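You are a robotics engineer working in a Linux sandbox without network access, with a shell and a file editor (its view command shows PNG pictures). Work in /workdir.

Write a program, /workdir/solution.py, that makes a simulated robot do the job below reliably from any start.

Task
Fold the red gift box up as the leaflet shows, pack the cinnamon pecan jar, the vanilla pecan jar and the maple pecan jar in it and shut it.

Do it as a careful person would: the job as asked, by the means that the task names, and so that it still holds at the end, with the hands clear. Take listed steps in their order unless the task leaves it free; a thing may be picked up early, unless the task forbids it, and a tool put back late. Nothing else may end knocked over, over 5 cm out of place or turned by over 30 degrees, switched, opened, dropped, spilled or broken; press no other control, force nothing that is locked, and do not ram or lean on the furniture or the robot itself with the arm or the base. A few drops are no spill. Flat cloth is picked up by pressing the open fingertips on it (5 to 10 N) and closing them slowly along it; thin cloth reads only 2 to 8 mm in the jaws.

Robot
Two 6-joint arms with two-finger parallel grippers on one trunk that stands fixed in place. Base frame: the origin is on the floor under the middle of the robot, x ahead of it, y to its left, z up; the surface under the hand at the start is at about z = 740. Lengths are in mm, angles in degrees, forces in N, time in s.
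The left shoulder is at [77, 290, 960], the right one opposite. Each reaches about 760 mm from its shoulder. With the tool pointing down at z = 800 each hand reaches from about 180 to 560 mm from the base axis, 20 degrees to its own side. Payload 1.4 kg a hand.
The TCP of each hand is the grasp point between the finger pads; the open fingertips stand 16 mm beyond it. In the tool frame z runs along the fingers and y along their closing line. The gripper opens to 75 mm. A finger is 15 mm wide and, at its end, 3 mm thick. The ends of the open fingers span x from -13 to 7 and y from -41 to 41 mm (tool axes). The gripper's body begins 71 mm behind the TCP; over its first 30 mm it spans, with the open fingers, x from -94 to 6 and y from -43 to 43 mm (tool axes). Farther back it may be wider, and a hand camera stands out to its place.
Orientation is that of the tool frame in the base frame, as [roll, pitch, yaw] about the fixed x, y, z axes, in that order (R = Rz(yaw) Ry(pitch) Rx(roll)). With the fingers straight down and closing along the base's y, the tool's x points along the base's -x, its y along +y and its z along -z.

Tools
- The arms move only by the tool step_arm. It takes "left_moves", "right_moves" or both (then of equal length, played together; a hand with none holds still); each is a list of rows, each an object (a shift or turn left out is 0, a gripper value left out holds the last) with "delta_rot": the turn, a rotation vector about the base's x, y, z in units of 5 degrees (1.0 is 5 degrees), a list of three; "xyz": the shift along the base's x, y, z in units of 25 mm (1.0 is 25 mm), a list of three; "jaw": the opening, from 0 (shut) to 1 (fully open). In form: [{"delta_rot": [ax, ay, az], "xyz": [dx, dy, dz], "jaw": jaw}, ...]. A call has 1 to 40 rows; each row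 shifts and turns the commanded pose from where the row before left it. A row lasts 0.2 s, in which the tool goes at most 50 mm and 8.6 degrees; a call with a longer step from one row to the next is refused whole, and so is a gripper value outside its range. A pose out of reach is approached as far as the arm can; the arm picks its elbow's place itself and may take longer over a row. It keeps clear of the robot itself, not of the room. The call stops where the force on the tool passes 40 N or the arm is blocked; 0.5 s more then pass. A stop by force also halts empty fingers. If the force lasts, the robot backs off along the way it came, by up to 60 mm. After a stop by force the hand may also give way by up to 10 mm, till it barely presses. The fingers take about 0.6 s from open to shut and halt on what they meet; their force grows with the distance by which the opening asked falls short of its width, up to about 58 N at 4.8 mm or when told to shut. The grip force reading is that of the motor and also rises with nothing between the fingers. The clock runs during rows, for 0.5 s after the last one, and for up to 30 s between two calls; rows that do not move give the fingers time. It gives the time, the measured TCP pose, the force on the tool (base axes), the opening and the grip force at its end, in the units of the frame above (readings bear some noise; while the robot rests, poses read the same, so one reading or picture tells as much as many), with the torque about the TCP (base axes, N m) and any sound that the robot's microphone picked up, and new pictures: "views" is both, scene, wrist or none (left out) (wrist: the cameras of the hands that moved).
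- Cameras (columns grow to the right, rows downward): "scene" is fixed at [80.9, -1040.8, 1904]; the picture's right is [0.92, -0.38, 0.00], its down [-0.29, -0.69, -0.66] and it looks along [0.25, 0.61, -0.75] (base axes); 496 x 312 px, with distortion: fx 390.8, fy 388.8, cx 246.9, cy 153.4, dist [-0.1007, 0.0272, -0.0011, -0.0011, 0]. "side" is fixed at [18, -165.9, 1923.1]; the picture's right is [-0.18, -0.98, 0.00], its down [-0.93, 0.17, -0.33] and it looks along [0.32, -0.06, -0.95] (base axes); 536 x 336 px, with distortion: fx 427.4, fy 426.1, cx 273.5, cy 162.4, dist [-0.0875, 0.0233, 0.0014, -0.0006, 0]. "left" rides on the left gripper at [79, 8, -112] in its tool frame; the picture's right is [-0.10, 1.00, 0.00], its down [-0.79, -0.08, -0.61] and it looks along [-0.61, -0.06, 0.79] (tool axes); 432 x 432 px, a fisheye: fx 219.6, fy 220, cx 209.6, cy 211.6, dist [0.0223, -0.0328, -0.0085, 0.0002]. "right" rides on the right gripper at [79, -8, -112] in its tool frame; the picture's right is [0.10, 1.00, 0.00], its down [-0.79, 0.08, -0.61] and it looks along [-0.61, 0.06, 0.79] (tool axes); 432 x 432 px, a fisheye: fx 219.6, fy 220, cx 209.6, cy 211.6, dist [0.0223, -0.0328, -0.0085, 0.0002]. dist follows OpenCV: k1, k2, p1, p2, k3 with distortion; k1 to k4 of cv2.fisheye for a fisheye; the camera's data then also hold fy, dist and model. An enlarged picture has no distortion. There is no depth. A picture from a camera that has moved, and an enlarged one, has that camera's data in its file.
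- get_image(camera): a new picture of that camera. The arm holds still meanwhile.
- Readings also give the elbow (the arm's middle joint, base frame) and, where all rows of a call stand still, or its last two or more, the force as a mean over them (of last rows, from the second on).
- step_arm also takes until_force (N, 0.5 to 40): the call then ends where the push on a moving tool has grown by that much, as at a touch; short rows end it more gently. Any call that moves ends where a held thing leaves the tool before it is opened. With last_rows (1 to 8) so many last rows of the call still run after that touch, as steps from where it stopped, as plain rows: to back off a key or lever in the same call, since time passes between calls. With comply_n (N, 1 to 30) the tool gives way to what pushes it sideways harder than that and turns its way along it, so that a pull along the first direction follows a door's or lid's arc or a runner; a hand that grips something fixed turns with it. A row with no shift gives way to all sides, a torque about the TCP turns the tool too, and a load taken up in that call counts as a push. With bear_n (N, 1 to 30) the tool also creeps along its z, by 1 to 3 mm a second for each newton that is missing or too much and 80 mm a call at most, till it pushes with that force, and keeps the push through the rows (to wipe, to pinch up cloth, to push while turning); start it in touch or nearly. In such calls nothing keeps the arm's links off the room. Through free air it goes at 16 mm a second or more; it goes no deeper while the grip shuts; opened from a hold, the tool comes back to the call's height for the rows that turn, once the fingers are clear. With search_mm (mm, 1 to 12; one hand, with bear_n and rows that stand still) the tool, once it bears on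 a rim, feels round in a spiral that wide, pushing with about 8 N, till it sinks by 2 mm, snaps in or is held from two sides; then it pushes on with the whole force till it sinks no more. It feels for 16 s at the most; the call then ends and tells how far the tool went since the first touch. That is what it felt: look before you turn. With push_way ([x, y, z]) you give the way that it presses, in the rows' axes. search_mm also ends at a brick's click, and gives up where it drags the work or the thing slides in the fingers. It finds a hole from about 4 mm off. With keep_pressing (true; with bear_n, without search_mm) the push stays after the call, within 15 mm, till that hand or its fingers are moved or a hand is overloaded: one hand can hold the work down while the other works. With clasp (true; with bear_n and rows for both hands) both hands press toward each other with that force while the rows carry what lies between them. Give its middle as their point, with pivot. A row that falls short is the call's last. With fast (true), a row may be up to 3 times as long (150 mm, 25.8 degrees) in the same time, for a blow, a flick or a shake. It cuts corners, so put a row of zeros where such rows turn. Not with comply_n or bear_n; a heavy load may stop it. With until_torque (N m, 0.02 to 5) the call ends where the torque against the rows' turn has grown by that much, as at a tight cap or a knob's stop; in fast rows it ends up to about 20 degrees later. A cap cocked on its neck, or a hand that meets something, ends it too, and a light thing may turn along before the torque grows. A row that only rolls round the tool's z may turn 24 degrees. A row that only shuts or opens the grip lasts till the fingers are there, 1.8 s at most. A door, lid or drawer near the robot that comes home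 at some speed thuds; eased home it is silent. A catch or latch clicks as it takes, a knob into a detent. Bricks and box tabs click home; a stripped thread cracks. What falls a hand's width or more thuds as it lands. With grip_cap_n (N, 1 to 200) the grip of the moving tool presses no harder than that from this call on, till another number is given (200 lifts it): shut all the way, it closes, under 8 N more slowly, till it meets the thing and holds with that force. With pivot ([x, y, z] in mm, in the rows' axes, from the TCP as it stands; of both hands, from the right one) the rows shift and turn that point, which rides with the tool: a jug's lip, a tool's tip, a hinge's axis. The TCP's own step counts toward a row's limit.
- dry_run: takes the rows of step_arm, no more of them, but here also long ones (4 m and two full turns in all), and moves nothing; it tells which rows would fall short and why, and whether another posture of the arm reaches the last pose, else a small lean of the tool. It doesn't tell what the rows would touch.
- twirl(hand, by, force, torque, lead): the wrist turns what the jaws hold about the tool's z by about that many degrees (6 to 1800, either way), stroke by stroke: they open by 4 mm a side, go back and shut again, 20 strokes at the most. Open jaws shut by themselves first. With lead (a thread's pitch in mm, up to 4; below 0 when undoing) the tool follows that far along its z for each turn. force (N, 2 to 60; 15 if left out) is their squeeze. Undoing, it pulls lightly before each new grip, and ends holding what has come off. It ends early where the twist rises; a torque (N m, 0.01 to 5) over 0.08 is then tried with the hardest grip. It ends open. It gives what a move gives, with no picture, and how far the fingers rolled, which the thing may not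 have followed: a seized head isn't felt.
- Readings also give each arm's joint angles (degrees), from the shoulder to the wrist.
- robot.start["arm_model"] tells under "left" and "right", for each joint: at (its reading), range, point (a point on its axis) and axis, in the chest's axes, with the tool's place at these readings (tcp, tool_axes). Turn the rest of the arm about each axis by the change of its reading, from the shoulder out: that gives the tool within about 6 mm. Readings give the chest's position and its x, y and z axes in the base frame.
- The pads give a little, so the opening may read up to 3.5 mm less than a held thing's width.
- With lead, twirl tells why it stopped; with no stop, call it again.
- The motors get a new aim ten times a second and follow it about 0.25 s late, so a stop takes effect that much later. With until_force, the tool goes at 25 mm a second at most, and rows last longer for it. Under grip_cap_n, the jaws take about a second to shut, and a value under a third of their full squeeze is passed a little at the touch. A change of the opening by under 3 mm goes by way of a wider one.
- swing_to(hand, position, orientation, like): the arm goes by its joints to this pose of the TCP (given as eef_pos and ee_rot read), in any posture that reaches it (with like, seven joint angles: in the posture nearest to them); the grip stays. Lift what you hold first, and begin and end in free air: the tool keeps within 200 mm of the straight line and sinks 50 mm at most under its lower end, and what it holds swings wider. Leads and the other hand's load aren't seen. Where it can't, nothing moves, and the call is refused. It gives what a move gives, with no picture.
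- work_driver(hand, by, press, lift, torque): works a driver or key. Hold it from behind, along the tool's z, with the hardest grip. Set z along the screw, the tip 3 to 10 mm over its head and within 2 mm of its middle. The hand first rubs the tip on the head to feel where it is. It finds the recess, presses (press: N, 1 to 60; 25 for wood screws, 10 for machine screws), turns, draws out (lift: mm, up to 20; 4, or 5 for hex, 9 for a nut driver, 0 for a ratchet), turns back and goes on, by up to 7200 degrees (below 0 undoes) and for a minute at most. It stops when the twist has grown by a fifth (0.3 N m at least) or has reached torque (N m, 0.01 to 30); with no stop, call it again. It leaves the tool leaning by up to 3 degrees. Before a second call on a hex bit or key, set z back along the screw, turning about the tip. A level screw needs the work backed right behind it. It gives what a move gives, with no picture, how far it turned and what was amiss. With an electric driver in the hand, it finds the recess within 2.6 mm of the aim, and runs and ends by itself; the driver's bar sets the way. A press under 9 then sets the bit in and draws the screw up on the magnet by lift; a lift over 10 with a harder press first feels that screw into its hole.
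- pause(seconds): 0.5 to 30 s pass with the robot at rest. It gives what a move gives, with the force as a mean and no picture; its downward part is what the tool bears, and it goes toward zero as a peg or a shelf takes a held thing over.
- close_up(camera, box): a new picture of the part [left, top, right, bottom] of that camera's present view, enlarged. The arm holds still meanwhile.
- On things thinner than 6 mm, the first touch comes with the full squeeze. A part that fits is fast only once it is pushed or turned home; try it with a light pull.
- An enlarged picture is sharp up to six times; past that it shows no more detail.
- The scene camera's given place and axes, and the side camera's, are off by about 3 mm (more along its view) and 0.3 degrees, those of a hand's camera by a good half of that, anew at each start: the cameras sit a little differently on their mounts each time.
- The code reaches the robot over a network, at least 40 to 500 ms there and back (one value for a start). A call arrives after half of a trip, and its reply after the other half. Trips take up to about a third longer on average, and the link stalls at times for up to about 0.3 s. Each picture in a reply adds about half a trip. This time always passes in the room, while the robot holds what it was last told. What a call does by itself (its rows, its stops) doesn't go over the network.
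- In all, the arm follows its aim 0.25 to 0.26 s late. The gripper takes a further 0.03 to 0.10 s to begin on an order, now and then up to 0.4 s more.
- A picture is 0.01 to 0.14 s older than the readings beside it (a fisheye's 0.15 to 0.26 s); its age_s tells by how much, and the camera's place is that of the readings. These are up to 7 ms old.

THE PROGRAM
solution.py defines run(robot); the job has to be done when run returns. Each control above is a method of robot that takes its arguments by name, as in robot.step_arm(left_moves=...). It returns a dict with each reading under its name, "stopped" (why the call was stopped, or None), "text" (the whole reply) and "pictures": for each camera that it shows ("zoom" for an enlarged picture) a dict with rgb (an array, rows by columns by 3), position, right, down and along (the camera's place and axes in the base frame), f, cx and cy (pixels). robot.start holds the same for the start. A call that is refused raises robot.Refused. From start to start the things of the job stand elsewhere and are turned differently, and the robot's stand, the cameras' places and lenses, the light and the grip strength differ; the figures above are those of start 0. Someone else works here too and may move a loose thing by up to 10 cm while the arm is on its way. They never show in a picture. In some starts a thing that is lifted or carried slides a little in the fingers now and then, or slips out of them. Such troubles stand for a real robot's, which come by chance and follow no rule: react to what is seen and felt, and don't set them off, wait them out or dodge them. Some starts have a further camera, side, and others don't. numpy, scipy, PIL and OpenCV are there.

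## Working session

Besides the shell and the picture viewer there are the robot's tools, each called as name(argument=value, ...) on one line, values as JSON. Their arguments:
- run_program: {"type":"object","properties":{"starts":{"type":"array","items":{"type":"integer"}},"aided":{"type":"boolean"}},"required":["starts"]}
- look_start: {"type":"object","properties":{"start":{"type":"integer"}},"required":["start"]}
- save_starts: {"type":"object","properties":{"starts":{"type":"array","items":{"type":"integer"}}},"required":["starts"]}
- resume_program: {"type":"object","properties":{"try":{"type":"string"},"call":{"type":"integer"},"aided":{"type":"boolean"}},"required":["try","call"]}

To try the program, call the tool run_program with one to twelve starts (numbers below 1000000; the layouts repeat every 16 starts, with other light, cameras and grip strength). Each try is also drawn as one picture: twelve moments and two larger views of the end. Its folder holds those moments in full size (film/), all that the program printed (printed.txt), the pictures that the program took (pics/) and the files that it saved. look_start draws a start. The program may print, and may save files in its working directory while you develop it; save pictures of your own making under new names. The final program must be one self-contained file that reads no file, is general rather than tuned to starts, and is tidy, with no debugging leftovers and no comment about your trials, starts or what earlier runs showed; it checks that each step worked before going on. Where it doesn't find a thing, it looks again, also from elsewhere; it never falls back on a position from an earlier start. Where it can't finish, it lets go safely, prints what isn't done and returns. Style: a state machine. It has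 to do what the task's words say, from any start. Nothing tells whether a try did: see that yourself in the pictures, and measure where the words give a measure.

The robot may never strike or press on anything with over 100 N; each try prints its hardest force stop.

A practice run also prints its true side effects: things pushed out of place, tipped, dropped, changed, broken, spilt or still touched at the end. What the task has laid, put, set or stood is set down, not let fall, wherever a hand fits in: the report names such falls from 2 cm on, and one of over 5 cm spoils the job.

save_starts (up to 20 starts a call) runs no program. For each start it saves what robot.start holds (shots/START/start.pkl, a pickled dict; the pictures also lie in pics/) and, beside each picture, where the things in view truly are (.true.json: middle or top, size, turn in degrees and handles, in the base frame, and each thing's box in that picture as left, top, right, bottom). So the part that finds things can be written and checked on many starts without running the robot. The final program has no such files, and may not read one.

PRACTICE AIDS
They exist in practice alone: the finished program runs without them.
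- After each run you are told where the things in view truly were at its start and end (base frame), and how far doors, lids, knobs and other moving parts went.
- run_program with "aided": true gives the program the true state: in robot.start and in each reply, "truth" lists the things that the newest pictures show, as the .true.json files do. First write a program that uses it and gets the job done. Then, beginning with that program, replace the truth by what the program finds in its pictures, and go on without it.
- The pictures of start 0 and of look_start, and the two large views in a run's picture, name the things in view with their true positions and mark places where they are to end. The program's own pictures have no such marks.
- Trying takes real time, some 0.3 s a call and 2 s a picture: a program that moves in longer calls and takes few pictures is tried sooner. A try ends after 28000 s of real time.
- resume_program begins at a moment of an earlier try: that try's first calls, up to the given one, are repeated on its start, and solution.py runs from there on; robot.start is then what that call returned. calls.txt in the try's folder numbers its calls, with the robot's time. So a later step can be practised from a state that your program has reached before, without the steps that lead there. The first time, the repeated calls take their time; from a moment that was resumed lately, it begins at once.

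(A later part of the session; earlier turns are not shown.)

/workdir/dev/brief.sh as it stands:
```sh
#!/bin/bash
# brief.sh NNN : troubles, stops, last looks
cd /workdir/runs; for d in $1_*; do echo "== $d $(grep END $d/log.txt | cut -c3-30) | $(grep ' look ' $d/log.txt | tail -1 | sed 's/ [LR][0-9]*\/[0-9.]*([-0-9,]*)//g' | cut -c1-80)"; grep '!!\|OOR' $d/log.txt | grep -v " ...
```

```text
truly, parts that move: red gift box front wall turns from 90 (shut) to 0 (open) degrees: 0 at the start, 0 to 160.6 on the way, 87.5 at the end; red gift box right front ear turns from 90 (shut) to 0 (open) degrees: -0 at the start, -75.5 to 158.7 on the way, 89.5 at the end; red gift box left front ear turns from 90 (shut) to 0 (open) degrees: -0 at the start, -75.5 to 159.3 on the way, 89.5 at the end; red gift box right outer wall turns from 90 (shut) to 0 (open) degrees: -0 at the start, -1.1 to 90.4 on the way, 89.6 at the end; red gift box right wall top turns from 90 (shut) to 0 (open) degrees: 0 at the start, -2.2 to 89 on the way, 86.2 at the end; red gift box right inner wall turns from 90 (shut) to 0 (open) degrees: 0 at the start, -0.1 to 106.9 on the way, 93.2 at the end; red gift box left outer wall turns from 90 (shut) to 0 (open) degrees: -0 at the start, -0.7 to 90.5 on the way, 89.7 at the end; red gift box back wall turns from 90 (shut) to 0 (open) degrees: -0 at the start, -0.4 to 90.7 on the way, 86.6 at the end

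start 93: the program ran to its end; ended at 684 s after 504 calls; force stops 0; side effects: none; picture: runs/087_start93/film.png
truly, at the start (base frame, mm): red gift box middle [303.0, -130.0, 741.0], turned -95.0 degrees; cinnamon pecan jar middle [436.0, 292.0, 761.0], turned -159.0 degrees; red gift box inside top [307.0, -131.0, 743.0], turned -95.0 degrees; vanilla pecan jar middle [352.0, 420.0, 761.0], turned 175.0 degrees; maple pecan jar middle [249.0, -429.0, 761.0], turned 3.0 degrees; red gift box back wall middle [392.0, -138.0, 741.0], turned to -0.0 degrees (shut 90.0, open 0.0); red gift box front wall middle [215.0, -123.0, 741.0], turned to 0.0 degrees (shut 90.0, open 0.0); red gift box left inner wall middle [321.0, 76.0, 741.0], turned to 0.0 degrees (shut 90.0, open 0.0); red gift box left wall top middle [318.0, 41.0, 741.0], turned to 0.0 degrees (shut 90.0, open 0.0); red gift box left outer wall middle [315.0, 5.0, 741.0], turned to -0.0 degrees (shut 90.0, open 0.0); red gift box left back ear middle [401.0, -13.0, 741.0], turned to 0.0 degrees (shut 90.0, open 0.0); red gift box right outer wall middle [292.0, -266.0, 741.0], turned to -0.0 degrees (shut 90.0, open 0.0); red gift box left front ear middle [226.0, 1.0, 741.0], turned to -0.0 degrees (shut 90.0, open 0.0); red gift box right back ear middle [380.0, -262.0, 741.0], turned to 0.0 degrees (shut 90.0, open 0.0); red gift box right front ear middle [206.0, -248.0, 741.0], turned to -0.0 degrees (shut 90.0, open 0.0); red gift box lid middle [479.0, -145.0, 741.0], turned to -0.0 degrees (shut 90.0, open 0.0)
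truly, at the end (base frame, mm): red gift box middle [407.0, 21.0, 741.0], turned -93.0 degrees; cinnamon pecan jar middle [399.0, -34.0, 764.0], turned 128.0 degrees; vanilla pecan jar middle [403.0, 18.0, 764.0], turned 82.0 degrees; maple pecan jar middle [404.0, 76.0, 764.0], turned 61.0 degrees; red gift box right wall top middle [402.0, -79.0, 807.0], turned to 81.9 degrees (shut 90.0, open 0.0); red gift box left wall top middle [412.0, 122.0, 807.0], turned to 82.5 degrees (shut 90.0, open 0.0); red gift box right lid wing middle [410.0, -70.0, 780.0], turned to 92.4 degrees (shut 90.0, open 0.0); red gift box left lid wing middle [419.0, 112.0, 780.0], turned to 91.5 degrees (shut 90.0, open 0.0); red gift box right outer wall middle [402.0, -82.0, 774.0], turned to 89.6 degrees (shut 90.0, open 0.0); red gift box right inner wall middle [402.0, -75.0, 775.0], turned to 97.4 degrees (shut 90.0, open 0.0); red gift box left outer wall middle [412.0, 125.0, 774.0], turned to 89.6 degrees (shut 90.0, open 0.0); red gift box left front ear middle [378.0, 123.0, 774.0], turned to 89.5 degrees (shut 90.0, open 0.0); red gift box left inner wall middle [411.0, 118.0, 775.0], turned to 96.8 degrees (shut 90.0, open 0.0); red gift box right front ear middle [369.0, -77.0, 774.0], turned to 89.5 degrees (shut 90.0, open 0.0); red gift box left back ear middle [446.0, 120.0, 775.0], turned to 89.5 degrees (shut 90.0, open 0.0); red gift box lid middle [414.0, 21.0, 804.0], turned to 97.2 degrees (shut 90.0, open 0.0)
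truly, parts that move: red gift box back wall turns from 90 (shut) to 0 (open) degrees: -0 at the start, -0.4 to 89.8 on the way, 85.2 at the end; red gift box front wall turns from 90 (shut) to 0 (open) degrees: 0 at the start, 0 to 161.3 on the way, 86.3 at the end; red gift box left inner wall turns from 90 (shut) to 0 (open) degrees: 0 at the start, -0.1 to 108.4 on the way, 96.8 at the end; red gift box left wall top turns from 90 (shut) to 0 (open) degrees: 0 at the start, -2.9 to 83.9 on the way, 82.5 at the end; red gift box left outer wall turns from 90 (shut) to 0 (open) degrees: -0 at the start, -0.1 to 90.4 on the way, 89.6 at the end; red gift box left back ear turns from 90 (shut) to 0 (open) degrees: 0 at the start, 0 to 172 on the way, 89.5 at the end; red gift box right outer wall turns from 90 (shut) to 0 (open) degrees: -0 at the start, -0.2 to 90.5 on the way, 89.6 at the end; red gift box left front ear turns from 90 (shut) to 0 (open) degrees: -0 at the start, -77.7 to 157.9 on the way, 89.5 at the end

start 94: the program ran to its end; ended at 852 s after 607 calls; force stops 1, the hardest at 40 N; side effects: none; picture: runs/087_start94/film.png
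truly, at the start (base frame, mm): red gift box middle [405.0, -18.0, 741.0], turned -81.0 degrees; cinnamon pecan jar middle [598.0, 378.0, 761.0], turned -164.0 degrees; red gift box inside top [409.0, -17.0, 743.0], turned -81.0 degrees; vanilla pecan jar middle [579.0, 244.0, 761.0], turned 0.0 degrees; maple pecan jar middle [348.0, -345.0, 761.0], turned -3.0 degrees; red gift box right front ear middle [337.0, -154.0, 741.0], turned to -0.0 degrees (shut 90.0, open 0.0); red gift box front wall middle [318.0, -31.0, 741.0], turned to 0.0 degrees (shut 90.0, open 0.0); red gift box right outer wall middle [426.0, -152.0, 741.0], turned to -0.0 degrees (shut 90.0, open 0.0); red gift box right wall top middle [431.0, -188.0, 741.0], turned to 0.0 degrees (shut 90.0, open 0.0); red gift box right inner wall middle [436.0, -222.0, 741.0], turned to 0.0 degrees (shut 90.0, open 0.0); red gift box left front ear middle [300.0, 93.0, 741.0], turned to -0.0 degrees (shut 90.0, open 0.0); red gift box right back ear middle [511.0, -128.0, 741.0], turned to 0.0 degrees (shut 90.0, open 0.0); red gift box back wall middle [494.0, -4.0, 741.0], turned to -0.0 degrees (shut 90.0, open 0.0); red gift box left outer wall middle [385.0, 117.0, 741.0], turned to -0.0 degrees (shut 90.0, open 0.0); large flame ring middle [405.0, 330.0, 749.0], turned -81.0 degrees; small flame ring middle [440.0, 793.0, 749.0], turned -90.0 degrees
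truly, at the end (base frame, mm): red gift box middle [400.0, 17.0, 741.0], turned -92.0 degrees; cinnamon pecan jar middle [399.0, -40.0, 764.0], turned 115.0 degrees; red gift box inside top [404.0, 17.0, 743.0], turned -92.0 degrees; vanilla pecan jar middle [403.0, 14.0, 764.0], turned -77.0 degrees; maple pecan jar middle [407.0, 76.0, 764.0], turned 78.0 degrees; red gift box left wall top middle [403.0, 118.0, 807.0], turned to 79.9 degrees (shut 90.0, open 0.0); red gift box right wall top middle [397.0, -83.0, 807.0], turned to 76.6 degrees (shut 90.0, open 0.0); red gift box left lid wing middle [406.0, 108.0, 780.0], turned to 92.1 degrees (shut 90.0, open 0.0); red gift box right lid wing middle [400.0, -74.0, 780.0], turned to 91.2 degrees (shut 90.0, open 0.0); red gift box left outer wall middle [403.0, 121.0, 774.0], turned to 89.7 degrees (shut 90.0, open 0.0); red gift box left inner wall middle [403.0, 114.0, 776.0], turned to 99.4 degrees (shut 90.0, open 0.0); red gift box left front ear middle [372.0, 118.0, 772.0], turned to 89.5 degrees (shut 90.0, open 0.0); red gift box right inner wall middle [397.0, -79.0, 776.0], turned to 102.6 degrees (shut 90.0, open 0.0); red gift box right outer wall middle [397.0, -86.0, 774.0], turned to 89.7 degrees (shut 90.0, open 0.0); red gift box left back ear middle [435.0, 117.0, 773.0], turned to 89.5 degrees (shut 90.0, open 0.0); red gift box right back ear middle [429.0, -84.0, 773.0], turned to 89.5 degrees (shut 90.0, open 0.0)
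truly, parts that move: red gift box right front ear turns from 90 (shut) to 0 (open) degrees: -0 at the start, -78.4 to 158.9 on the way, 89.5 at the end; red gift box front wall turns from 90 (shut) to 0 (open) degrees: 0 at the start, 0 to 161.5 on the way, 90.7 at the end; red gift box right outer wall turns from 90 (shut) to 0 (open) degrees: -0 at the start, -0.2 to 90.4 on the way, 89.7 at the end; red gift box right wall top turns from 90 (shut) to 0 (open) degrees: 0 at the start, -2.6 to 80.3 on the way, 76.6 at the end; red gift box right inner wall turns from 90 (shut) to 0 (open) degrees: 0 at the start, -0.1 to 110.6 on the way, 102.6 at the end; red gift box left front ear turns from 90 (shut) to 0 (open) degrees: -0 at the start, -78.4 to 159.3 on the way, 89.5 at the end; red gift box right back ear turns from 90 (shut) to 0 (open) degrees: 0 at the start, 0 to 172 on the way, 89.5 at the end; red gift box back wall turns from 90 (shut) to 0 (open) degrees: -0 at the start, -0.4 to 90.4 on the way, 89.4 at the end

start 99: the program ran to its end; ended at 766 s after 559 calls; force stops 0; side effects: none; picture: runs/087_start99/film.png
truly, at the start (base frame, mm): red gift box middle [339.0, -178.0, 742.0], turned -119.0 degrees; cinnamon pecan jar middle [541.0, 272.0, 761.0], turned 154.0 degrees; red gift box inside top [343.0, -180.0, 743.0], turned -119.0 degrees; vanilla pecan jar middle [431.0, 204.0, 761.0], turned 5.0 degrees; maple pecan jar middle [469.0, -355.0, 764.0], turned 96.0 degrees; red gift box back wall middle [417.0, -221.0, 741.0], turned to -0.0 degrees (shut 90.0, open 0.0); red gift box left front ear middle [322.0, -27.0, 742.0], turned to -0.0 degrees (shut 90.0, open 0.0); red gift box front wall middle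 [261.0, -136.0, 742.0], turned to -0.0 degrees (shut 90.0, open 0.0); red gift box right back ear middle [356.0, -330.0, 741.0], turned to 0.0 degrees (shut 90.0, open 0.0); red gift box right outer wall middle [274.0, -298.0, 741.0], turned to 0.0 degrees (shut 90.0, open 0.0); red gift box lid middle [494.0, -263.0, 741.0], turned to -0.0 degrees (shut 90.0, open 0.0); red gift box left back ear middle [476.0, -111.0, 742.0], turned to 0.0 degrees (shut 90.0, open 0.0); red gift box left outer wall middle [404.0, -59.0, 742.0], turned to -0.0 degrees (shut 90.0, open 0.0); red gift box left wall top middle [421.0, -28.0, 742.0], turned to -0.0 degrees (shut 90.0, open 0.0); red gift box left inner wall middle [438.0, 3.0, 742.0], turned to -0.0 degrees (shut 90.0, open 0.0); red gift box right wall top middle [257.0, -329.0, 741.0], turned to -0.0 degrees (shut 90.0, open 0.0)
truly, at the end (base frame, mm): red gift box middle [412.0, 30.0, 741.0], turned -91.0 degrees; cinnamon pecan jar middle [408.0, -25.0, 764.0], turned 83.0 degrees; maple pecan jar middle [414.0, 83.0, 764.0], turned 173.0 degrees; red gift box right wall top middle [411.0, -70.0, 807.0], turned to 80.3 degrees (shut 90.0, open 0.0); red gift box left wall top middle [413.0, 130.0, 807.0], turned to 76.7 degrees (shut 90.0, open 0.0); red gift box right lid wing middle [419.0, -61.0, 780.0], turned to 91.5 degrees (shut 90.0, open 0.0); red gift box right outer wall middle [411.0, -74.0, 774.0], turned to 89.6 degrees (shut 90.0, open 0.0); red gift box right inner wall middle [411.0, -66.0, 776.0], turned to 99.0 degrees (shut 90.0, open 0.0); red gift box right front ear middle [377.0, -70.0, 774.0], turned to 89.5 degrees (shut 90.0, open 0.0); red gift box left lid wing middle [422.0, 121.0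, 780.0], turned to 91.7 degrees (shut 90.0, open 0.0); red gift box left inner wall middle [413.0, 126.0, 776.0], turned to 102.5 degrees (shut 90.0, open 0.0); red gift box left outer wall middle [413.0, 133.0, 774.0], turned to 89.7 degrees (shut 90.0, open 0.0); red gift box left front ear middle [379.0, 131.0, 774.0], turned to 89.5 degrees (shut 90.0, open 0.0); red gift box left back ear middle [448.0, 130.0, 775.0], turned to 89.5 degrees (shut 90.0, open 0.0); red gift box lid middle [420.0, 30.0, 804.0], turned to 98.0 degrees (shut 90.0, open 0.0); large flame ring middle [305.0, 230.0, 749.0], turned -81.0 degrees
truly, parts that move: red gift box back wall turns from 90 (shut) to 0 (open) degrees: -0 at the start, -0.4 to 90.3 on the way, 84.4 at the end; red gift box left front ear turns from 90 (shut) to 0 (open) degrees: -0 at the start, -78.9 to 159.5 on the way, 89.5 at the end; red gift box front wall turns from 90 (shut) to 0 (open) degrees: -0 at the start, -0 to 162 on the way, 85.8 at the end; red gift box right back ear turns from 90 (shut) to 0 (open) degrees: 0 at the start, 0 to 172 on the way, 89.5 at the end; red gift box right outer wall turns from 90 (shut) to 0 (open) degrees: 0 at the start, -0.2 to 90.4 on the way, 89.6 at the end; red gift box lid turns from 90 (shut) to 0 (open) degrees: -0 at the start, -20 to 98 on the way, 98 at the end; red gift box left back ear turns from 90 (shut) to 0 (open) degrees: 0 at the start, 0 to 172 on the way, 89.5 at the end; red gift box left outer wall turns from 90 (shut) to 0 (open) degrees: -0 at the start, -0.5 to 90.5 on the way, 89.7 at the end

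start 103: the program ran to its end; ended at 667 s after 490 calls; force stops 0; side effects: none; picture: runs/087_start103/film.png
truly, at the start (base frame, mm): red gift box middle [407.0, -108.0, 741.0], turned -49.0 degrees; cinnamon pecan jar middle [450.0, 256.0, 761.0], turned -38.0 degrees; red gift box inside top [410.0, -105.0, 743.0], turned -49.0 degrees; vanilla pecan jar middle [566.0, 241.0, 761.0], turned -128.0 degrees; maple pecan jar middle [343.0, -402.0, 761.0], turned -28.0 degrees; red gift box front wall middle [341.0, -166.0, 741.0], turned to 0.0 degrees (shut 90.0, open 0.0); large flame ring middle [355.0, 180.0, 749.0], turned -81.0 degrees; red gift box left inner wall middle [271.0, 49.0, 741.0], turned to -0.0 degrees (shut 90.0, open 0.0); red gift box left wall top middle [295.0, 22.0, 741.0], turned to -0.0 degrees (shut 90.0, open 0.0); red gift box left back ear middle [391.0, 44.0, 741.0], turned to 0.0 degrees (shut 90.0, open 0.0); red gift box left outer wall middle [318.0, -5.0, 741.0], turned to -0.0 degrees (shut 90.0, open 0.0); red gift box right front ear middle [423.0, -259.0, 741.0], turned to -0.0 degrees (shut 90.0, open 0.0); red gift box left front ear middle [259.0, -71.0, 741.0], turned to -0.0 degrees (shut 90.0, open 0.0); red gift box right outer wall middle [497.0, -210.0, 741.0], turned to -0.0 degrees (shut 90.0, open 0.0); red gift box left lid wing middle [464.0, 96.0, 741.0], turned to 0.0 degrees (shut 90.0, open 0.0); red gift box back wall middle [475.0, -49.0, 741.0], turned to -0.0 degrees (shut 90.0, open 0.0)
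truly, at the end (base frame, mm): red gift box middle [409.0, 15.0, 741.0], turned -91.0 degrees; red gift box inside top [413.0, 15.0, 743.0], turned -91.0 degrees; vanilla pecan jar middle [409.0, 13.0, 764.0], turned 171.0 degrees; maple pecan jar middle [409.0, 72.0, 764.0], turned 60.0 degrees; red gift box left wall top middle [410.0, 115.0, 807.0], turned to 78.1 degrees (shut 90.0, open 0.0); red gift box right wall top middle [408.0, -85.0, 807.0], turned to 80.8 degrees (shut 90.0, open 0.0); red gift box right lid wing middle [416.0, -76.0, 780.0], turned to 93.4 degrees (shut 90.0, open 0.0); red gift box left lid wing middle [418.0, 106.0, 780.0], turned to 93.0 degrees (shut 90.0, open 0.0); red gift box left front ear middle [375.0, 115.0, 775.0], turned to 89.5 degrees (shut 90.0, open 0.0); red gift box left outer wall middle [410.0, 118.0, 774.0], turned to 89.6 degrees (shut 90.0, open 0.0); red gift box left inner wall middle [410.0, 111.0, 776.0], turned to 101.2 degrees (shut 90.0, open 0.0); red gift box right outer wall middle [408.0, -89.0, 774.0], turned to 89.6 degrees (shut 90.0, open 0.0); red gift box right inner wall middle [408.0, -82.0, 776.0], turned to 98.5 degrees (shut 90.0, open 0.0); red gift box right front ear middle [373.0, -85.0, 775.0], turned to 89.5 degrees (shut 90.0, open 0.0); red gift box left back ear middle [444.0, 115.0, 775.0], turned to 89.5 degrees (shut 90.0, open 0.0); red gift box lid middle [416.0, 15.0, 804.0], turned to 97.4 degrees (shut 90.0, open 0.0)
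truly, parts that move: red gift box front wall turns from 90 (shut) to 0 (open) degrees: 0 at the start, 0 to 161.9 on the way, 84.6 at the end; red gift box left inner wall turns from 90 (shut) to 0 (open) degrees: -0 at the start, -0.1 to 124.7 on the way, 101.2 at the end; red gift box left wall top turns from 90 (shut) to 0 (open) degrees: -0 at the start, -1.8 to 80.5 on the way, 78.1 at the end; red gift box left back ear turns from 90 (shut) to 0 (open) degrees: 0 at the start, 0 to 172 on the way, 89.5 at the end; red gift box left outer wall turns from 90 (shut) to 0 (open) degrees: -0 at the start, -0.1 to 90.5 on the way, 89.6 at the end; red gift box right front ear turns from 90 (shut) to 0 (open) degrees: -0 at the start, -78.9 to 158.3 on the way, 89.5 at the end; red gift box left front ear turns from 90 (shut) to 0 (open) degrees: -0 at the start, -78.9 to 158.5 on the way, 89.5 at the end; red gift box right outer wall turns from 90 (shut) to 0 (open) degrees: -0 at the start, -0.1 to 90.4 on the way, 89.6 at the end

start 108: the program ran to its end; ended at 1033 s after 566 calls; force stops 0; side effects: none; picture: runs/087_start108/film.png
truly, at the start (base frame, mm): red gift box middle [346.0, 105.0, 741.0], turned 142.0 degrees; cinnamon pecan jar middle [531.0, 373.0, 761.0], turned 173.0 degrees; red gift box inside top [343.0, 102.0, 743.0], turned 142.0 degrees; vanilla pecan jar middle [393.0, 444.0, 761.0], turned -38.0 degrees; maple pecan jar middle [206.0, -441.0, 761.0], turned -162.0 degrees; red gift box lid middle [236.0, -33.0, 741.0], turned to -0.0 degrees (shut 90.0, open 0.0); red gift box back wall middle [290.0, 35.0, 741.0], turned to -0.0 degrees (shut 90.0, open 0.0); red gift box right front ear middle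 [302.0, 251.0, 741.0], turned to -0.0 degrees (shut 90.0, open 0.0); large flame ring middle [255.0, 330.0, 749.0], turned -81.0 degrees; red gift box left lid wing middle [327.0, -105.0, 741.0], turned to 0.0 degrees (shut 90.0, open 0.0); red gift box left back ear middle [389.0, -41.0, 741.0], turned to 0.0 degrees (shut 90.0, open 0.0); red gift box tuck flap middle [184.0, -99.0, 741.0], turned to -0.0 degrees (shut 90.0, open 0.0); red gift box right lid wing middle [145.0, 39.0, 741.0], turned to 0.0 degrees (shut 90.0, open 0.0); red gift box front wall middle [401.0, 175.0, 741.0], turned to 0.0 degrees (shut 90.0, open 0.0); red gift box right back ear middle [193.0, 114.0, 741.0], turned to 0.0 degrees (shut 90.0, open 0.0); red gift box right outer wall middle [239.0, 189.0, 741.0], turned to -0.0 degrees (shut 90.0, open 0.0)
truly, at the end (base frame, mm): red gift box middle [410.0, 24.0, 741.0], turned -91.0 degrees; maple pecan jar middle [403.0, 76.0, 764.0], turned -72.0 degrees; red gift box right wall top middle [408.0, -76.0, 807.0], turned to 75.9 degrees (shut 90.0, open 0.0); red gift box left wall top middle [413.0, 125.0, 807.0], turned to 83.2 degrees (shut 90.0, open 0.0); red gift box right lid wing middle [414.0, -67.0, 780.0], turned to 92.1 degrees (shut 90.0, open 0.0); red gift box left lid wing middle [418.0, 115.0, 780.0], turned to 92.4 degrees (shut 90.0, open 0.0); red gift box right inner wall middle [408.0, -72.0, 776.0], turned to 103.3 degrees (shut 90.0, open 0.0); red gift box right outer wall middle [408.0, -79.0, 774.0], turned to 89.7 degrees (shut 90.0, open 0.0); red gift box left outer wall middle [413.0, 128.0, 774.0], turned to 89.6 degrees (shut 90.0, open 0.0); red gift box left inner wall middle [413.0, 121.0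, 775.0], turned to 96.1 degrees (shut 90.0, open 0.0); red gift box right front ear middle [376.0, -75.0, 773.0], turned to 89.5 degrees (shut 90.0, open 0.0); red gift box left front ear middle [381.0, 125.0, 773.0], turned to 89.5 degrees (shut 90.0, open 0.0); red gift box right back ear middle [441.0, -76.0, 774.0], turned to 89.5 degrees (shut 90.0, open 0.0); red gift box lid middle [416.0, 24.0, 804.0], turned to 95.5 degrees (shut 90.0, open 0.0); red gift box tuck flap middle [359.0, 26.0, 773.0], turned to 83.7 degrees (shut 90.0, open 0.0); red gift box front wall middle [353.0, 26.0, 774.0], turned to 88.6 degrees (shut 90.0, open 0.0)
truly, parts that move: red gift box lid turns from 90 (shut) to 0 (open) degrees: -0 at the start, -24.1 to 95.5 on the way, 95.5 at the end; red gift box back wall turns from 90 (shut) to 0 (open) degrees: -0 at the start, -0.4 to 90.6 on the way, 86.9 at the end; red gift box right front ear turns from 90 (shut) to 0 (open) degrees: -0 at the start, -78.1 to 159.1 on the way, 89.5 at the end; red gift box left lid wing turns from 90 (shut) to 0 (open) degrees: 0 at the start, 0 to 172 on the way, 92.4 at the end; red gift box left back ear turns from 90 (shut) to 0 (open) degrees: 0 at the start, 0 to 172 on the way, 89.9 at the end; red gift box tuck flap turns from 90 (shut) to 0 (open) degrees: -0 at the start, -0.8 to 111.9 on the way, 83.7 at the end; red gift box right lid wing turns from 90 (shut) to 0 (open) degrees: 0 at the start, 0 to 172 on the way, 92.1 at the end; red gift box front wall turns from 90 (shut) to 0 (open) degrees: 0 at the start, -0.1 to 161.4 on the way, 88.6 at the end

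start 111: the program ran to its end; ended at 764 s after 530 calls; force stops 0; side effects: none; picture: runs/087_start111/film.png
truly, at the start (base frame, mm): red gift box middle [446.0, -84.0, 741.0], turned -87.0 degrees; cinnamon pecan jar middle [386.0, 225.0, 761.0], turned -117.0 degrees; red gift box inside top [450.0, -84.0, 743.0], turned -87.0 degrees; vanilla pecan jar middle [539.0, 175.0, 761.0], turned 154.0 degrees; maple pecan jar middle [299.0, -465.0, 761.0], turned -154.0 degrees; red gift box left front ear middle [351.0, 36.0, 741.0], turned to -0.0 degrees (shut 90.0, open 0.0); red gift box right front ear middle [365.0, -214.0, 741.0], turned to -0.0 degrees (shut 90.0, open 0.0); red gift box front wall middle [357.0, -89.0, 741.0], turned to 0.0 degrees (shut 90.0, open 0.0); large flame ring middle [305.0, 230.0, 749.0], turned -81.0 degrees; red gift box left outer wall middle [438.0, 52.0, 741.0], turned to -0.0 degrees (shut 90.0, open 0.0); red gift box left wall top middle [436.0, 88.0, 741.0], turned to 0.0 degrees (shut 90.0, open 0.0); red gift box right outer wall middle [453.0, -220.0, 741.0], turned to -0.0 degrees (shut 90.0, open 0.0); red gift box left inner wall middle [435.0, 123.0, 741.0], turned to 0.0 degrees (shut 90.0, open 0.0); red gift box right wall top middle [455.0, -256.0, 741.0], turned to 0.0 degrees (shut 90.0, open 0.0); red gift box right inner wall middle [457.0, -291.0, 741.0], turned to 0.0 degrees (shut 90.0, open 0.0); red gift box right back ear middle [540.0, -204.0, 741.0], turned to 0.0 degrees (shut 90.0, open 0.0)
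truly, at the end (base frame, mm): red gift box middle [406.0, 24.0, 741.0], turned -94.0 degrees; cinnamon pecan jar middle [396.0, -33.0, 764.0], turned 170.0 degrees; red gift box inside top [410.0, 23.0, 743.0], turned -94.0 degrees; vanilla pecan jar middle [393.0, 18.0, 764.0], turned 94.0 degrees; maple pecan jar middle [400.0, 76.0, 764.0], turned -76.0 degrees; red gift box right wall top middle [398.0, -76.0, 807.0], turned to 76.6 degrees (shut 90.0, open 0.0); red gift box left wall top middle [414.0, 124.0, 807.0], turned to 78.6 degrees (shut 90.0, open 0.0); red gift box right lid wing middle [408.0, -68.0, 780.0], turned to 91.9 degrees (shut 90.0, open 0.0); red gift box right inner wall middle [398.0, -73.0, 776.0], turned to 102.6 degrees (shut 90.0, open 0.0); red gift box right outer wall middle [398.0, -80.0, 774.0], turned to 89.7 degrees (shut 90.0, open 0.0); red gift box left lid wing middle [422.0, 113.0, 780.0], turned to 92.7 degrees (shut 90.0, open 0.0); red gift box left front ear middle [381.0, 126.0, 774.0], turned to 89.5 degrees (shut 90.0, open 0.0); red gift box left inner wall middle [414.0, 120.0, 776.0], turned to 100.6 degrees (shut 90.0, open 0.0); red gift box left outer wall middle [414.0, 127.0, 774.0], turned to 89.6 degrees (shut 90.0, open 0.0); red gift box right back ear middle [433.0, -79.0, 775.0], turned to 89.5 degrees (shut 90.0, open 0.0); red gift box right front ear middle [365.0, -74.0, 774.0], turned to 89.5 degrees (shut 90.0, open 0.0)
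truly, parts that move: red gift box left front ear turns from 90 (shut) to 0 (open) degrees: -0 at the start, -74.8 to 160 on the way, 89.5 at the end; red gift box right front ear turns from 90 (shut) to 0 (open) degrees: -0 at the start, -74.8 to 158.4 on the way, 89.5 at the end; red gift box front wall turns from 90 (shut) to 0 (open) degrees: 0 at the start, 0 to 160.4 on the way, 86.4 at the end; red gift box left outer wall turns from 90 (shut) to 0 (open) degrees: -0 at the start, -0.8 to 90.5 on the way, 89.6 at the end; red gift box left wall top turns from 90 (shut) to 0 (open) degrees: 0 at the start, -1.7 to 80.9 on the way, 78.6 at the end; red gift box right outer wall turns from 90 (shut) to 0 (open) degrees: -0 at the start, -0.4 to 90.4 on the way, 89.7 at the end; red gift box left inner wall turns from 90 (shut) to 0 (open) degrees: 0 at the start, -0.1 to 125.1 on the way, 100.6 at the end; red gift box right wall top turns from 90 (shut) to 0 (open) degrees: 0 at the start, -1.1 to 80.9 on the way, 76.6 at the end

start 118: the program ran to its end; ended at 810 s after 482 calls; force stops 1, the hardest at 40 N; side effects: none; picture: runs/087_start118/film.png
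truly, at the start (base frame, mm): red gift box middle [307.0, -1.0, 741.0], turned -68.0 degrees; cinnamon pecan jar middle [436.0, 405.0, 761.0], turned -71.0 degrees; red gift box inside top [311.0, 1.0, 743.0], turned -68.0 degrees; vanilla pecan jar middle [420.0, 293.0, 761.0], turned -70.0 degrees; maple pecan jar middle [311.0, -452.0, 761.0], turned -64.0 degrees; red gift box right outer wall middle [359.0, -126.0, 741.0], turned to -0.0 degrees (shut 90.0, open 0.0); red gift box right front ear middle [273.0, -150.0, 741.0], turned to -0.0 degrees (shut 90.0, open 0.0); red gift box right wall top middle [372.0, -159.0, 741.0], turned to 0.0 degrees (shut 90.0, open 0.0); large flame ring middle [305.0, 230.0, 749.0], turned -81.0 degrees; red gift box left back ear middle [340.0, 148.0, 741.0], turned to 0.0 degrees (shut 90.0, open 0.0); red gift box left outer wall middle [255.0, 125.0, 741.0], turned to -0.0 degrees (shut 90.0, open 0.0); red gift box left wall top middle [241.0, 158.0, 741.0], turned to 0.0 degrees (shut 90.0, open 0.0); red gift box left inner wall middle [228.0, 191.0, 741.0], turned to 0.0 degrees (shut 90.0, open 0.0); red gift box right inner wall middle [386.0, -192.0, 741.0], turned to 0.0 degrees (shut 90.0, open 0.0); red gift box front wall middle [225.0, -34.0, 741.0], turned to 0.0 degrees (shut 90.0, open 0.0); red gift box right back ear middle [435.0, -83.0, 741.0], turned to 0.0 degrees (shut 90.0, open 0.0)
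truly, at the end (base frame, mm): red gift box middle [410.0, 25.0, 741.0], turned -91.0 degrees; cinnamon pecan jar middle [407.0, -31.0, 764.0], turned -162.0 degrees; red gift box inside top [414.0, 25.0, 743.0], turned -91.0 degrees; maple pecan jar middle [411.0, 79.0, 764.0], turned 16.0 degrees; red gift box left wall top middle [412.0, 126.0, 807.0], turned to 85.4 degrees (shut 90.0, open 0.0); red gift box right wall top middle [408.0, -75.0, 807.0], turned to 76.8 degrees (shut 90.0, open 0.0); red gift box left lid wing middle [418.0, 116.0, 780.0], turned to 92.3 degrees (shut 90.0, open 0.0); red gift box right lid wing middle [414.0, -66.0, 780.0], turned to 93.0 degrees (shut 90.0, open 0.0); red gift box left outer wall middle [412.0, 129.0, 774.0], turned to 89.6 degrees (shut 90.0, open 0.0); red gift box left inner wall middle [412.0, 122.0, 775.0], turned to 94.0 degrees (shut 90.0, open 0.0); red gift box left front ear middle [380.0, 126.0, 774.0], turned to 89.5 degrees (shut 90.0, open 0.0); red gift box right inner wall middle [408.0, -71.0, 776.0], turned to 102.4 degrees (shut 90.0, open 0.0); red gift box right outer wall middle [408.0, -78.0, 774.0], turned to 89.7 degrees (shut 90.0, open 0.0); red gift box right front ear middle [375.0, -74.0, 774.0], turned to 89.5 degrees (shut 90.0, open 0.0); red gift box left back ear middle [446.0, 125.0, 774.0], turned to 89.5 degrees (shut 90.0, open 0.0); red gift box right back ear middle [441.0, -75.0, 774.0], turned to 89.5 degrees (shut 90.0, open 0.0)
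truly, parts that move: red gift box right outer wall turns from 90 (shut) to 0 (open) degrees: -0 at the start, -0.7 to 90.5 on the way, 89.7 at the end; red gift box right front ear turns from 90 (shut) to 0 (open) degrees: -0 at the start, -77.3 to 158.5 on the way, 89.5 at the end; red gift box right wall top turns from 90 (shut) to 0 (open) degrees: 0 at the start, -0.8 to 80.2 on the way, 76.8 at the end; red gift box left back ear turns from 90 (shut) to 0 (open) degrees: 0 at the start, 0 to 172 on the way, 89.5 at the end; red gift box left outer wall turns from 90 (shut) to 0 (open) degrees: -0 at the start, -1.6 to 90.4 on the way, 89.6 at the end; red gift box left wall top turns from 90 (shut) to 0 (open) degrees: 0 at the start, -2.7 to 86.8 on the way, 85.4 at the end; red gift box left inner wall turns from 90 (shut) to 0 (open) degrees: 0 at the start, 0 to 109.6 on the way, 94 at the end; red gift box right inner wall turns from 90 (shut) to 0 (open) degrees: 0 at the start, -0.1 to 123.2 on the way, 102.4 at the end

start 121: the program ran to its end; ended at 909 s after 547 calls; force stops 0; side effects: none; picture: runs/087_start121/film.png
truly, at the start (base frame, mm): red gift box middle [388.0, 30.0, 741.0], turned -82.0 degrees; cinnamon pecan jar middle [518.0, 240.0, 761.0], turned -59.0 degrees; red gift box inside top [392.0, 31.0, 743.0], turned -82.0 degrees; vanilla pecan jar middle [604.0, 217.0, 761.0], turned 11.0 degrees; maple pecan jar middle [361.0, -273.0, 761.0], turned -90.0 degrees; red gift box right front ear middle [319.0, -106.0, 741.0], turned to -0.0 degrees (shut 90.0, open 0.0); red gift box front wall middle [300.0, 18.0, 741.0], turned to 0.0 degrees (shut 90.0, open 0.0); large flame ring middle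 [355.0, 380.0, 749.0], turned -81.0 degrees; red gift box right outer wall middle [407.0, -104.0, 741.0], turned to -0.0 degrees (shut 90.0, open 0.0); red gift box right wall top middle [412.0, -140.0, 741.0], turned to 0.0 degrees (shut 90.0, open 0.0); red gift box right inner wall middle [417.0, -175.0, 741.0], turned to 0.0 degrees (shut 90.0, open 0.0); red gift box left front ear middle [284.0, 142.0, 741.0], turned to -0.0 degrees (shut 90.0, open 0.0); red gift box right back ear middle [492.0, -81.0, 741.0], turned to 0.0 degrees (shut 90.0, open 0.0); red gift box back wall middle [476.0, 43.0, 741.0], turned to -0.0 degrees (shut 90.0, open 0.0); small flame ring middle [390.0, 843.0, 749.0], turned -90.0 degrees; red gift box left outer wall middle [369.0, 165.0, 741.0], turned to -0.0 degrees (shut 90.0, open 0.0)
truly, at the end (base frame, mm): red gift box middle [409.0, 25.0, 741.0], turned -92.0 degrees; cinnamon pecan jar middle [404.0, -29.0, 764.0], turned -124.0 degrees; red gift box inside top [413.0, 25.0, 743.0], turned -92.0 degrees; vanilla pecan jar middle [407.0, 24.0, 764.0], turned -51.0 degrees; maple pecan jar middle [410.0, 82.0, 764.0], turned -71.0 degrees; red gift box right wall top middle [405.0, -75.0, 807.0], turned to 79.0 degrees (shut 90.0, open 0.0); red gift box left wall top middle [413.0, 125.0, 807.0], turned to 81.2 degrees (shut 90.0, open 0.0); red gift box right lid wing middle [416.0, -67.0, 780.0], turned to 91.4 degrees (shut 90.0, open 0.0); red gift box right outer wall middle [405.0, -79.0, 774.0], turned to 89.6 degrees (shut 90.0, open 0.0); red gift box right inner wall middle [405.0, -72.0, 776.0], turned to 100.2 degrees (shut 90.0, open 0.0); red gift box right front ear middle [371.0, -74.0, 775.0], turned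 to 89.5 degrees (shut 90.0, open 0.0); red gift box right back ear middle [440.0, -77.0, 775.0], turned to 89.5 degrees (shut 90.0, open 0.0); red gift box left lid wing middle [423.0, 115.0, 780.0], turned to 91.7 degrees (shut 90.0, open 0.0); red gift box left front ear middle [380.0, 126.0, 775.0], turned to 89.5 degrees (shut 90.0, open 0.0); red gift box left outer wall middle [414.0, 128.0, 774.0], turned to 89.6 degrees (shut 90.0, open 0.0); red gift box left inner wall middle [413.0, 121.0, 776.0], turned to 98.1 degrees (shut 90.0, open 0.0)
truly, parts that move: red gift box right front ear turns from 90 (shut) to 0 (open) degrees: -0 at the start, -77.5 to 159.2 on the way, 89.5 at the end; red gift box front wall turns from 90 (shut) to 0 (open) degrees: 0 at the start, 0 to 161.2 on the way, 85.5 at the end; red gift box right outer wall turns from 90 (shut) to 0 (open) degrees: -0 at the start, -0.6 to 90.4 on the way, 89.6 at the end; red gift box right wall top turns from 90 (shut) to 0 (open) degrees: 0 at the start, -3.1 to 82.2 on the way, 79 at the end; red gift box right inner wall turns from 90 (shut) to 0 (open) degrees: 0 at the start, -0.1 to 110.5 on the way, 100.2 at the end; red gift box left front ear turns from 90 (shut) to 0 (open) degrees: -0 at the start, -77.5 to 159.2 on the way, 89.5 at the end; red gift box right back ear turns from 90 (shut) to 0 (open) degrees: 0 at the start, 0 to 172 on the way, 89.5 at the end; red gift box back wall turns from 90 (shut) to 0 (open) degrees: -0 at the start, -0.4 to 91.3 on the way, 83.2 at the end

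start 123: the program ran to its end; ended at 738 s after 547 calls; force stops 1, the hardest at 42 N; side effects: none; picture: runs/087_start123/film.png
truly, at the start (base frame, mm): red gift box middle [400.0, 8.0, 741.0], turned -67.0 degrees; cinnamon pecan jar middle [576.0, 395.0, 761.0], turned 140.0 degrees; red gift box inside top [403.0, 10.0, 743.0], turned -67.0 degrees; vanilla pecan jar middle [411.0, 260.0, 761.0], turned 46.0 degrees; maple pecan jar middle [315.0, -401.0, 761.0], turned 3.0 degrees; red gift box left inner wall middle [319.0, 199.0, 741.0], turned to 0.0 degrees (shut 90.0, open 0.0); large flame ring middle [305.0, 280.0, 749.0], turned -81.0 degrees; red gift box right front ear middle [368.0, -141.0, 741.0], turned to -0.0 degrees (shut 90.0, open 0.0); red gift box left wall top middle [333.0, 166.0, 741.0], turned to 0.0 degrees (shut 90.0, open 0.0); red gift box left outer wall middle [347.0, 133.0, 741.0], turned to -0.0 degrees (shut 90.0, open 0.0); red gift box front wall middle [318.0, -27.0, 741.0], turned to 0.0 degrees (shut 90.0, open 0.0); red gift box left back ear middle [432.0, 157.0, 741.0], turned to 0.0 degrees (shut 90.0, open 0.0); red gift box right outer wall middle [453.0, -117.0, 741.0], turned to -0.0 degrees (shut 90.0, open 0.0); red gift box right wall top middle [467.0, -150.0, 741.0], turned to 0.0 degrees (shut 90.0, open 0.0); red gift box left front ear middle [270.0, 89.0, 741.0], turned to -0.0 degrees (shut 90.0, open 0.0); red gift box left lid wing middle [517.0, 184.0, 741.0], turned to 0.0 degrees (shut 90.0, open 0.0)
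truly, at the end (base frame, mm): red gift box middle [428.0, 22.0, 741.0], turned -89.0 degrees; red gift box inside top [432.0, 22.0, 743.0], turned -89.0 degrees; vanilla pecan jar middle [424.0, 17.0, 764.0], turned -13.0 degrees; maple pecan jar middle [424.0, 81.0, 764.0], turned 64.0 degrees; red gift box right wall top middle [429.0, -78.0, 807.0], turned to 78.4 degrees (shut 90.0, open 0.0); red gift box left wall top middle [427.0, 123.0, 807.0], turned to 77.3 degrees (shut 90.0, open 0.0); red gift box right lid wing middle [439.0, -68.0, 780.0], turned to 92.9 degrees (shut 90.0, open 0.0); red gift box right front ear middle [395.0, -78.0, 775.0], turned to 89.5 degrees (shut 90.0, open 0.0); red gift box right inner wall middle [429.0, -74.0, 776.0], turned to 100.8 degrees (shut 90.0, open 0.0); red gift box right outer wall middle [430.0, -81.0, 774.0], turned to 89.6 degrees (shut 90.0, open 0.0); red gift box left lid wing middle [436.0, 113.0, 780.0], turned to 93.6 degrees (shut 90.0, open 0.0); red gift box left inner wall middle [427.0, 119.0, 776.0], turned to 101.9 degrees (shut 90.0, open 0.0); red gift box left outer wall middle [427.0, 126.0, 774.0], turned to 89.7 degrees (shut 90.0, open 0.0); red gift box left front ear middle [392.0, 122.0, 775.0], turned to 89.5 degrees (shut 90.0, open 0.0); red gift box left back ear middle [462.0, 123.0, 775.0], turned to 89.5 degrees (shut 90.0, open 0.0); red gift box lid middle [437.0, 22.0, 804.0], turned to 98.5 degrees (shut 90.0, open 0.0)
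truly, parts that move: red gift box left inner wall turns from 90 (shut) to 0 (open) degrees: 0 at the start, -0.1 to 124.9 on the way, 101.9 at the end; red gift box right front ear turns from 90 (shut) to 0 (open) degrees: -0 at the start, -78.9 to 149.6 on the way, 89.5 at the end; red gift box left wall top turns from 90 (shut) to 0 (open) degrees: 0 at the start, -2 to 81.7 on the way, 77.3 at the end; red gift box left outer wall turns from 90 (shut) to 0 (open) degrees: -0 at the start, -0.1 to 90.5 on the way, 89.7 at the end; red gift box front wall turns from 90 (shut) to 0 (open) degrees: 0 at the start, 0 to 162 on the way, 84.2 at the end; red gift box left back ear turns from 90 (shut) to 0 (open) degrees: 0 at the start, 0 to 172 on the way, 89.5 at the end; red gift box right outer wall turns from 90 (shut) to 0 (open) degrees: -0 at the start, -0.2 to 90.5 on the way, 89.6 at the end; red gift box right wall top turns from 90 (shut) to 0 (open) degrees: 0 at the start, -2 to 81.8 on the way, 78.4 at the end
```

```bash
cd /workdir; dev/brief.sh 087
```

```text
== 087_start103 END done t=667 real=1000 cpu |   490 look 405,20,0 err -4,5,1 lid=91 flap=78
== 087_start108 END done t=1031 real=1229 cp |   566 look 411,31,-2 err 1,7,-1 lid=105/96 flap=69
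== 087_start111 END done t=763 real=992 cpu= |   530 look 415,23,-4 err 9,-1,0 lid=93 flap=83
  !! packing the jars: the jar is not in the fingers
== 087_start118 END done t=809 real=1050 cpu |   482 look 412,23,-1 err 2,-2,0 lid=118 flap=82
  !! folding the back ears in: stopped in row 10 (right hand): the force on the tool passed its limit at 40 N (the readings are fr
== 087_start121 END done t=907 real=1066 cpu |   547 look 407,23,-2 err -2,-2,0 lid=129 flap=82
  !! putting the jars out of the way: the maple jar is not where it was
== 087_start123 END done t=737 real=1072 cpu |   547 look 415,25,1 err -13,3,0 lid=92 flap=82
   > 151 right hand OOR: row 12 (row 12: the arm would meet the other arm; short by 2.0 mm and 4.0 degrees)
   > 152 right hand OOR: row 1 (row 1: the arm would meet the other arm; short by 2.0 mm and 6.0 degrees)
  !! folding the front ears in: a hand cannot reach
== 087_start72 END done t=790 real=1032 cpu |   522 look 406,27,-1 err -5,1,0 lid=92 flap=80
== 087_start81 END done t=786 real=1021 cpu |   574 look 409,26,-2 err 0,8,0 lid=91 flap=82
== 087_start82 END done t=788 real=1069 cpu |   485 look 416,27,-3 err 3,-3,0 lid=118 flap=82
== 087_start93 END done t=683 real=961 cpu= |   504 look 406,27,-2 err -1,6,1 lid=91 flap=82
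   > 341 right hand OOR: row 1 (row 1: the arm can't take that pose from this posture; short by 0.0 mm and 3.0 degrees)
== 087_start94 END done t=851 real=1064 cpu |   607 look 399,27,-2 err -1,10,0 lid=87 flap=91
  !! folding the back ears in: the fingers missed the panel
  !! folding the back ears in: stopped in row 9 (right hand): the force on the tool passed its limit at 40 N (the readings are fro
  !! packing the jars: the jar is not in the fingers
== 087_start99 END done t=765 real=1034 cpu |   559 look 406,33,-1 err -6,3,0 lid=92 flap=79
```

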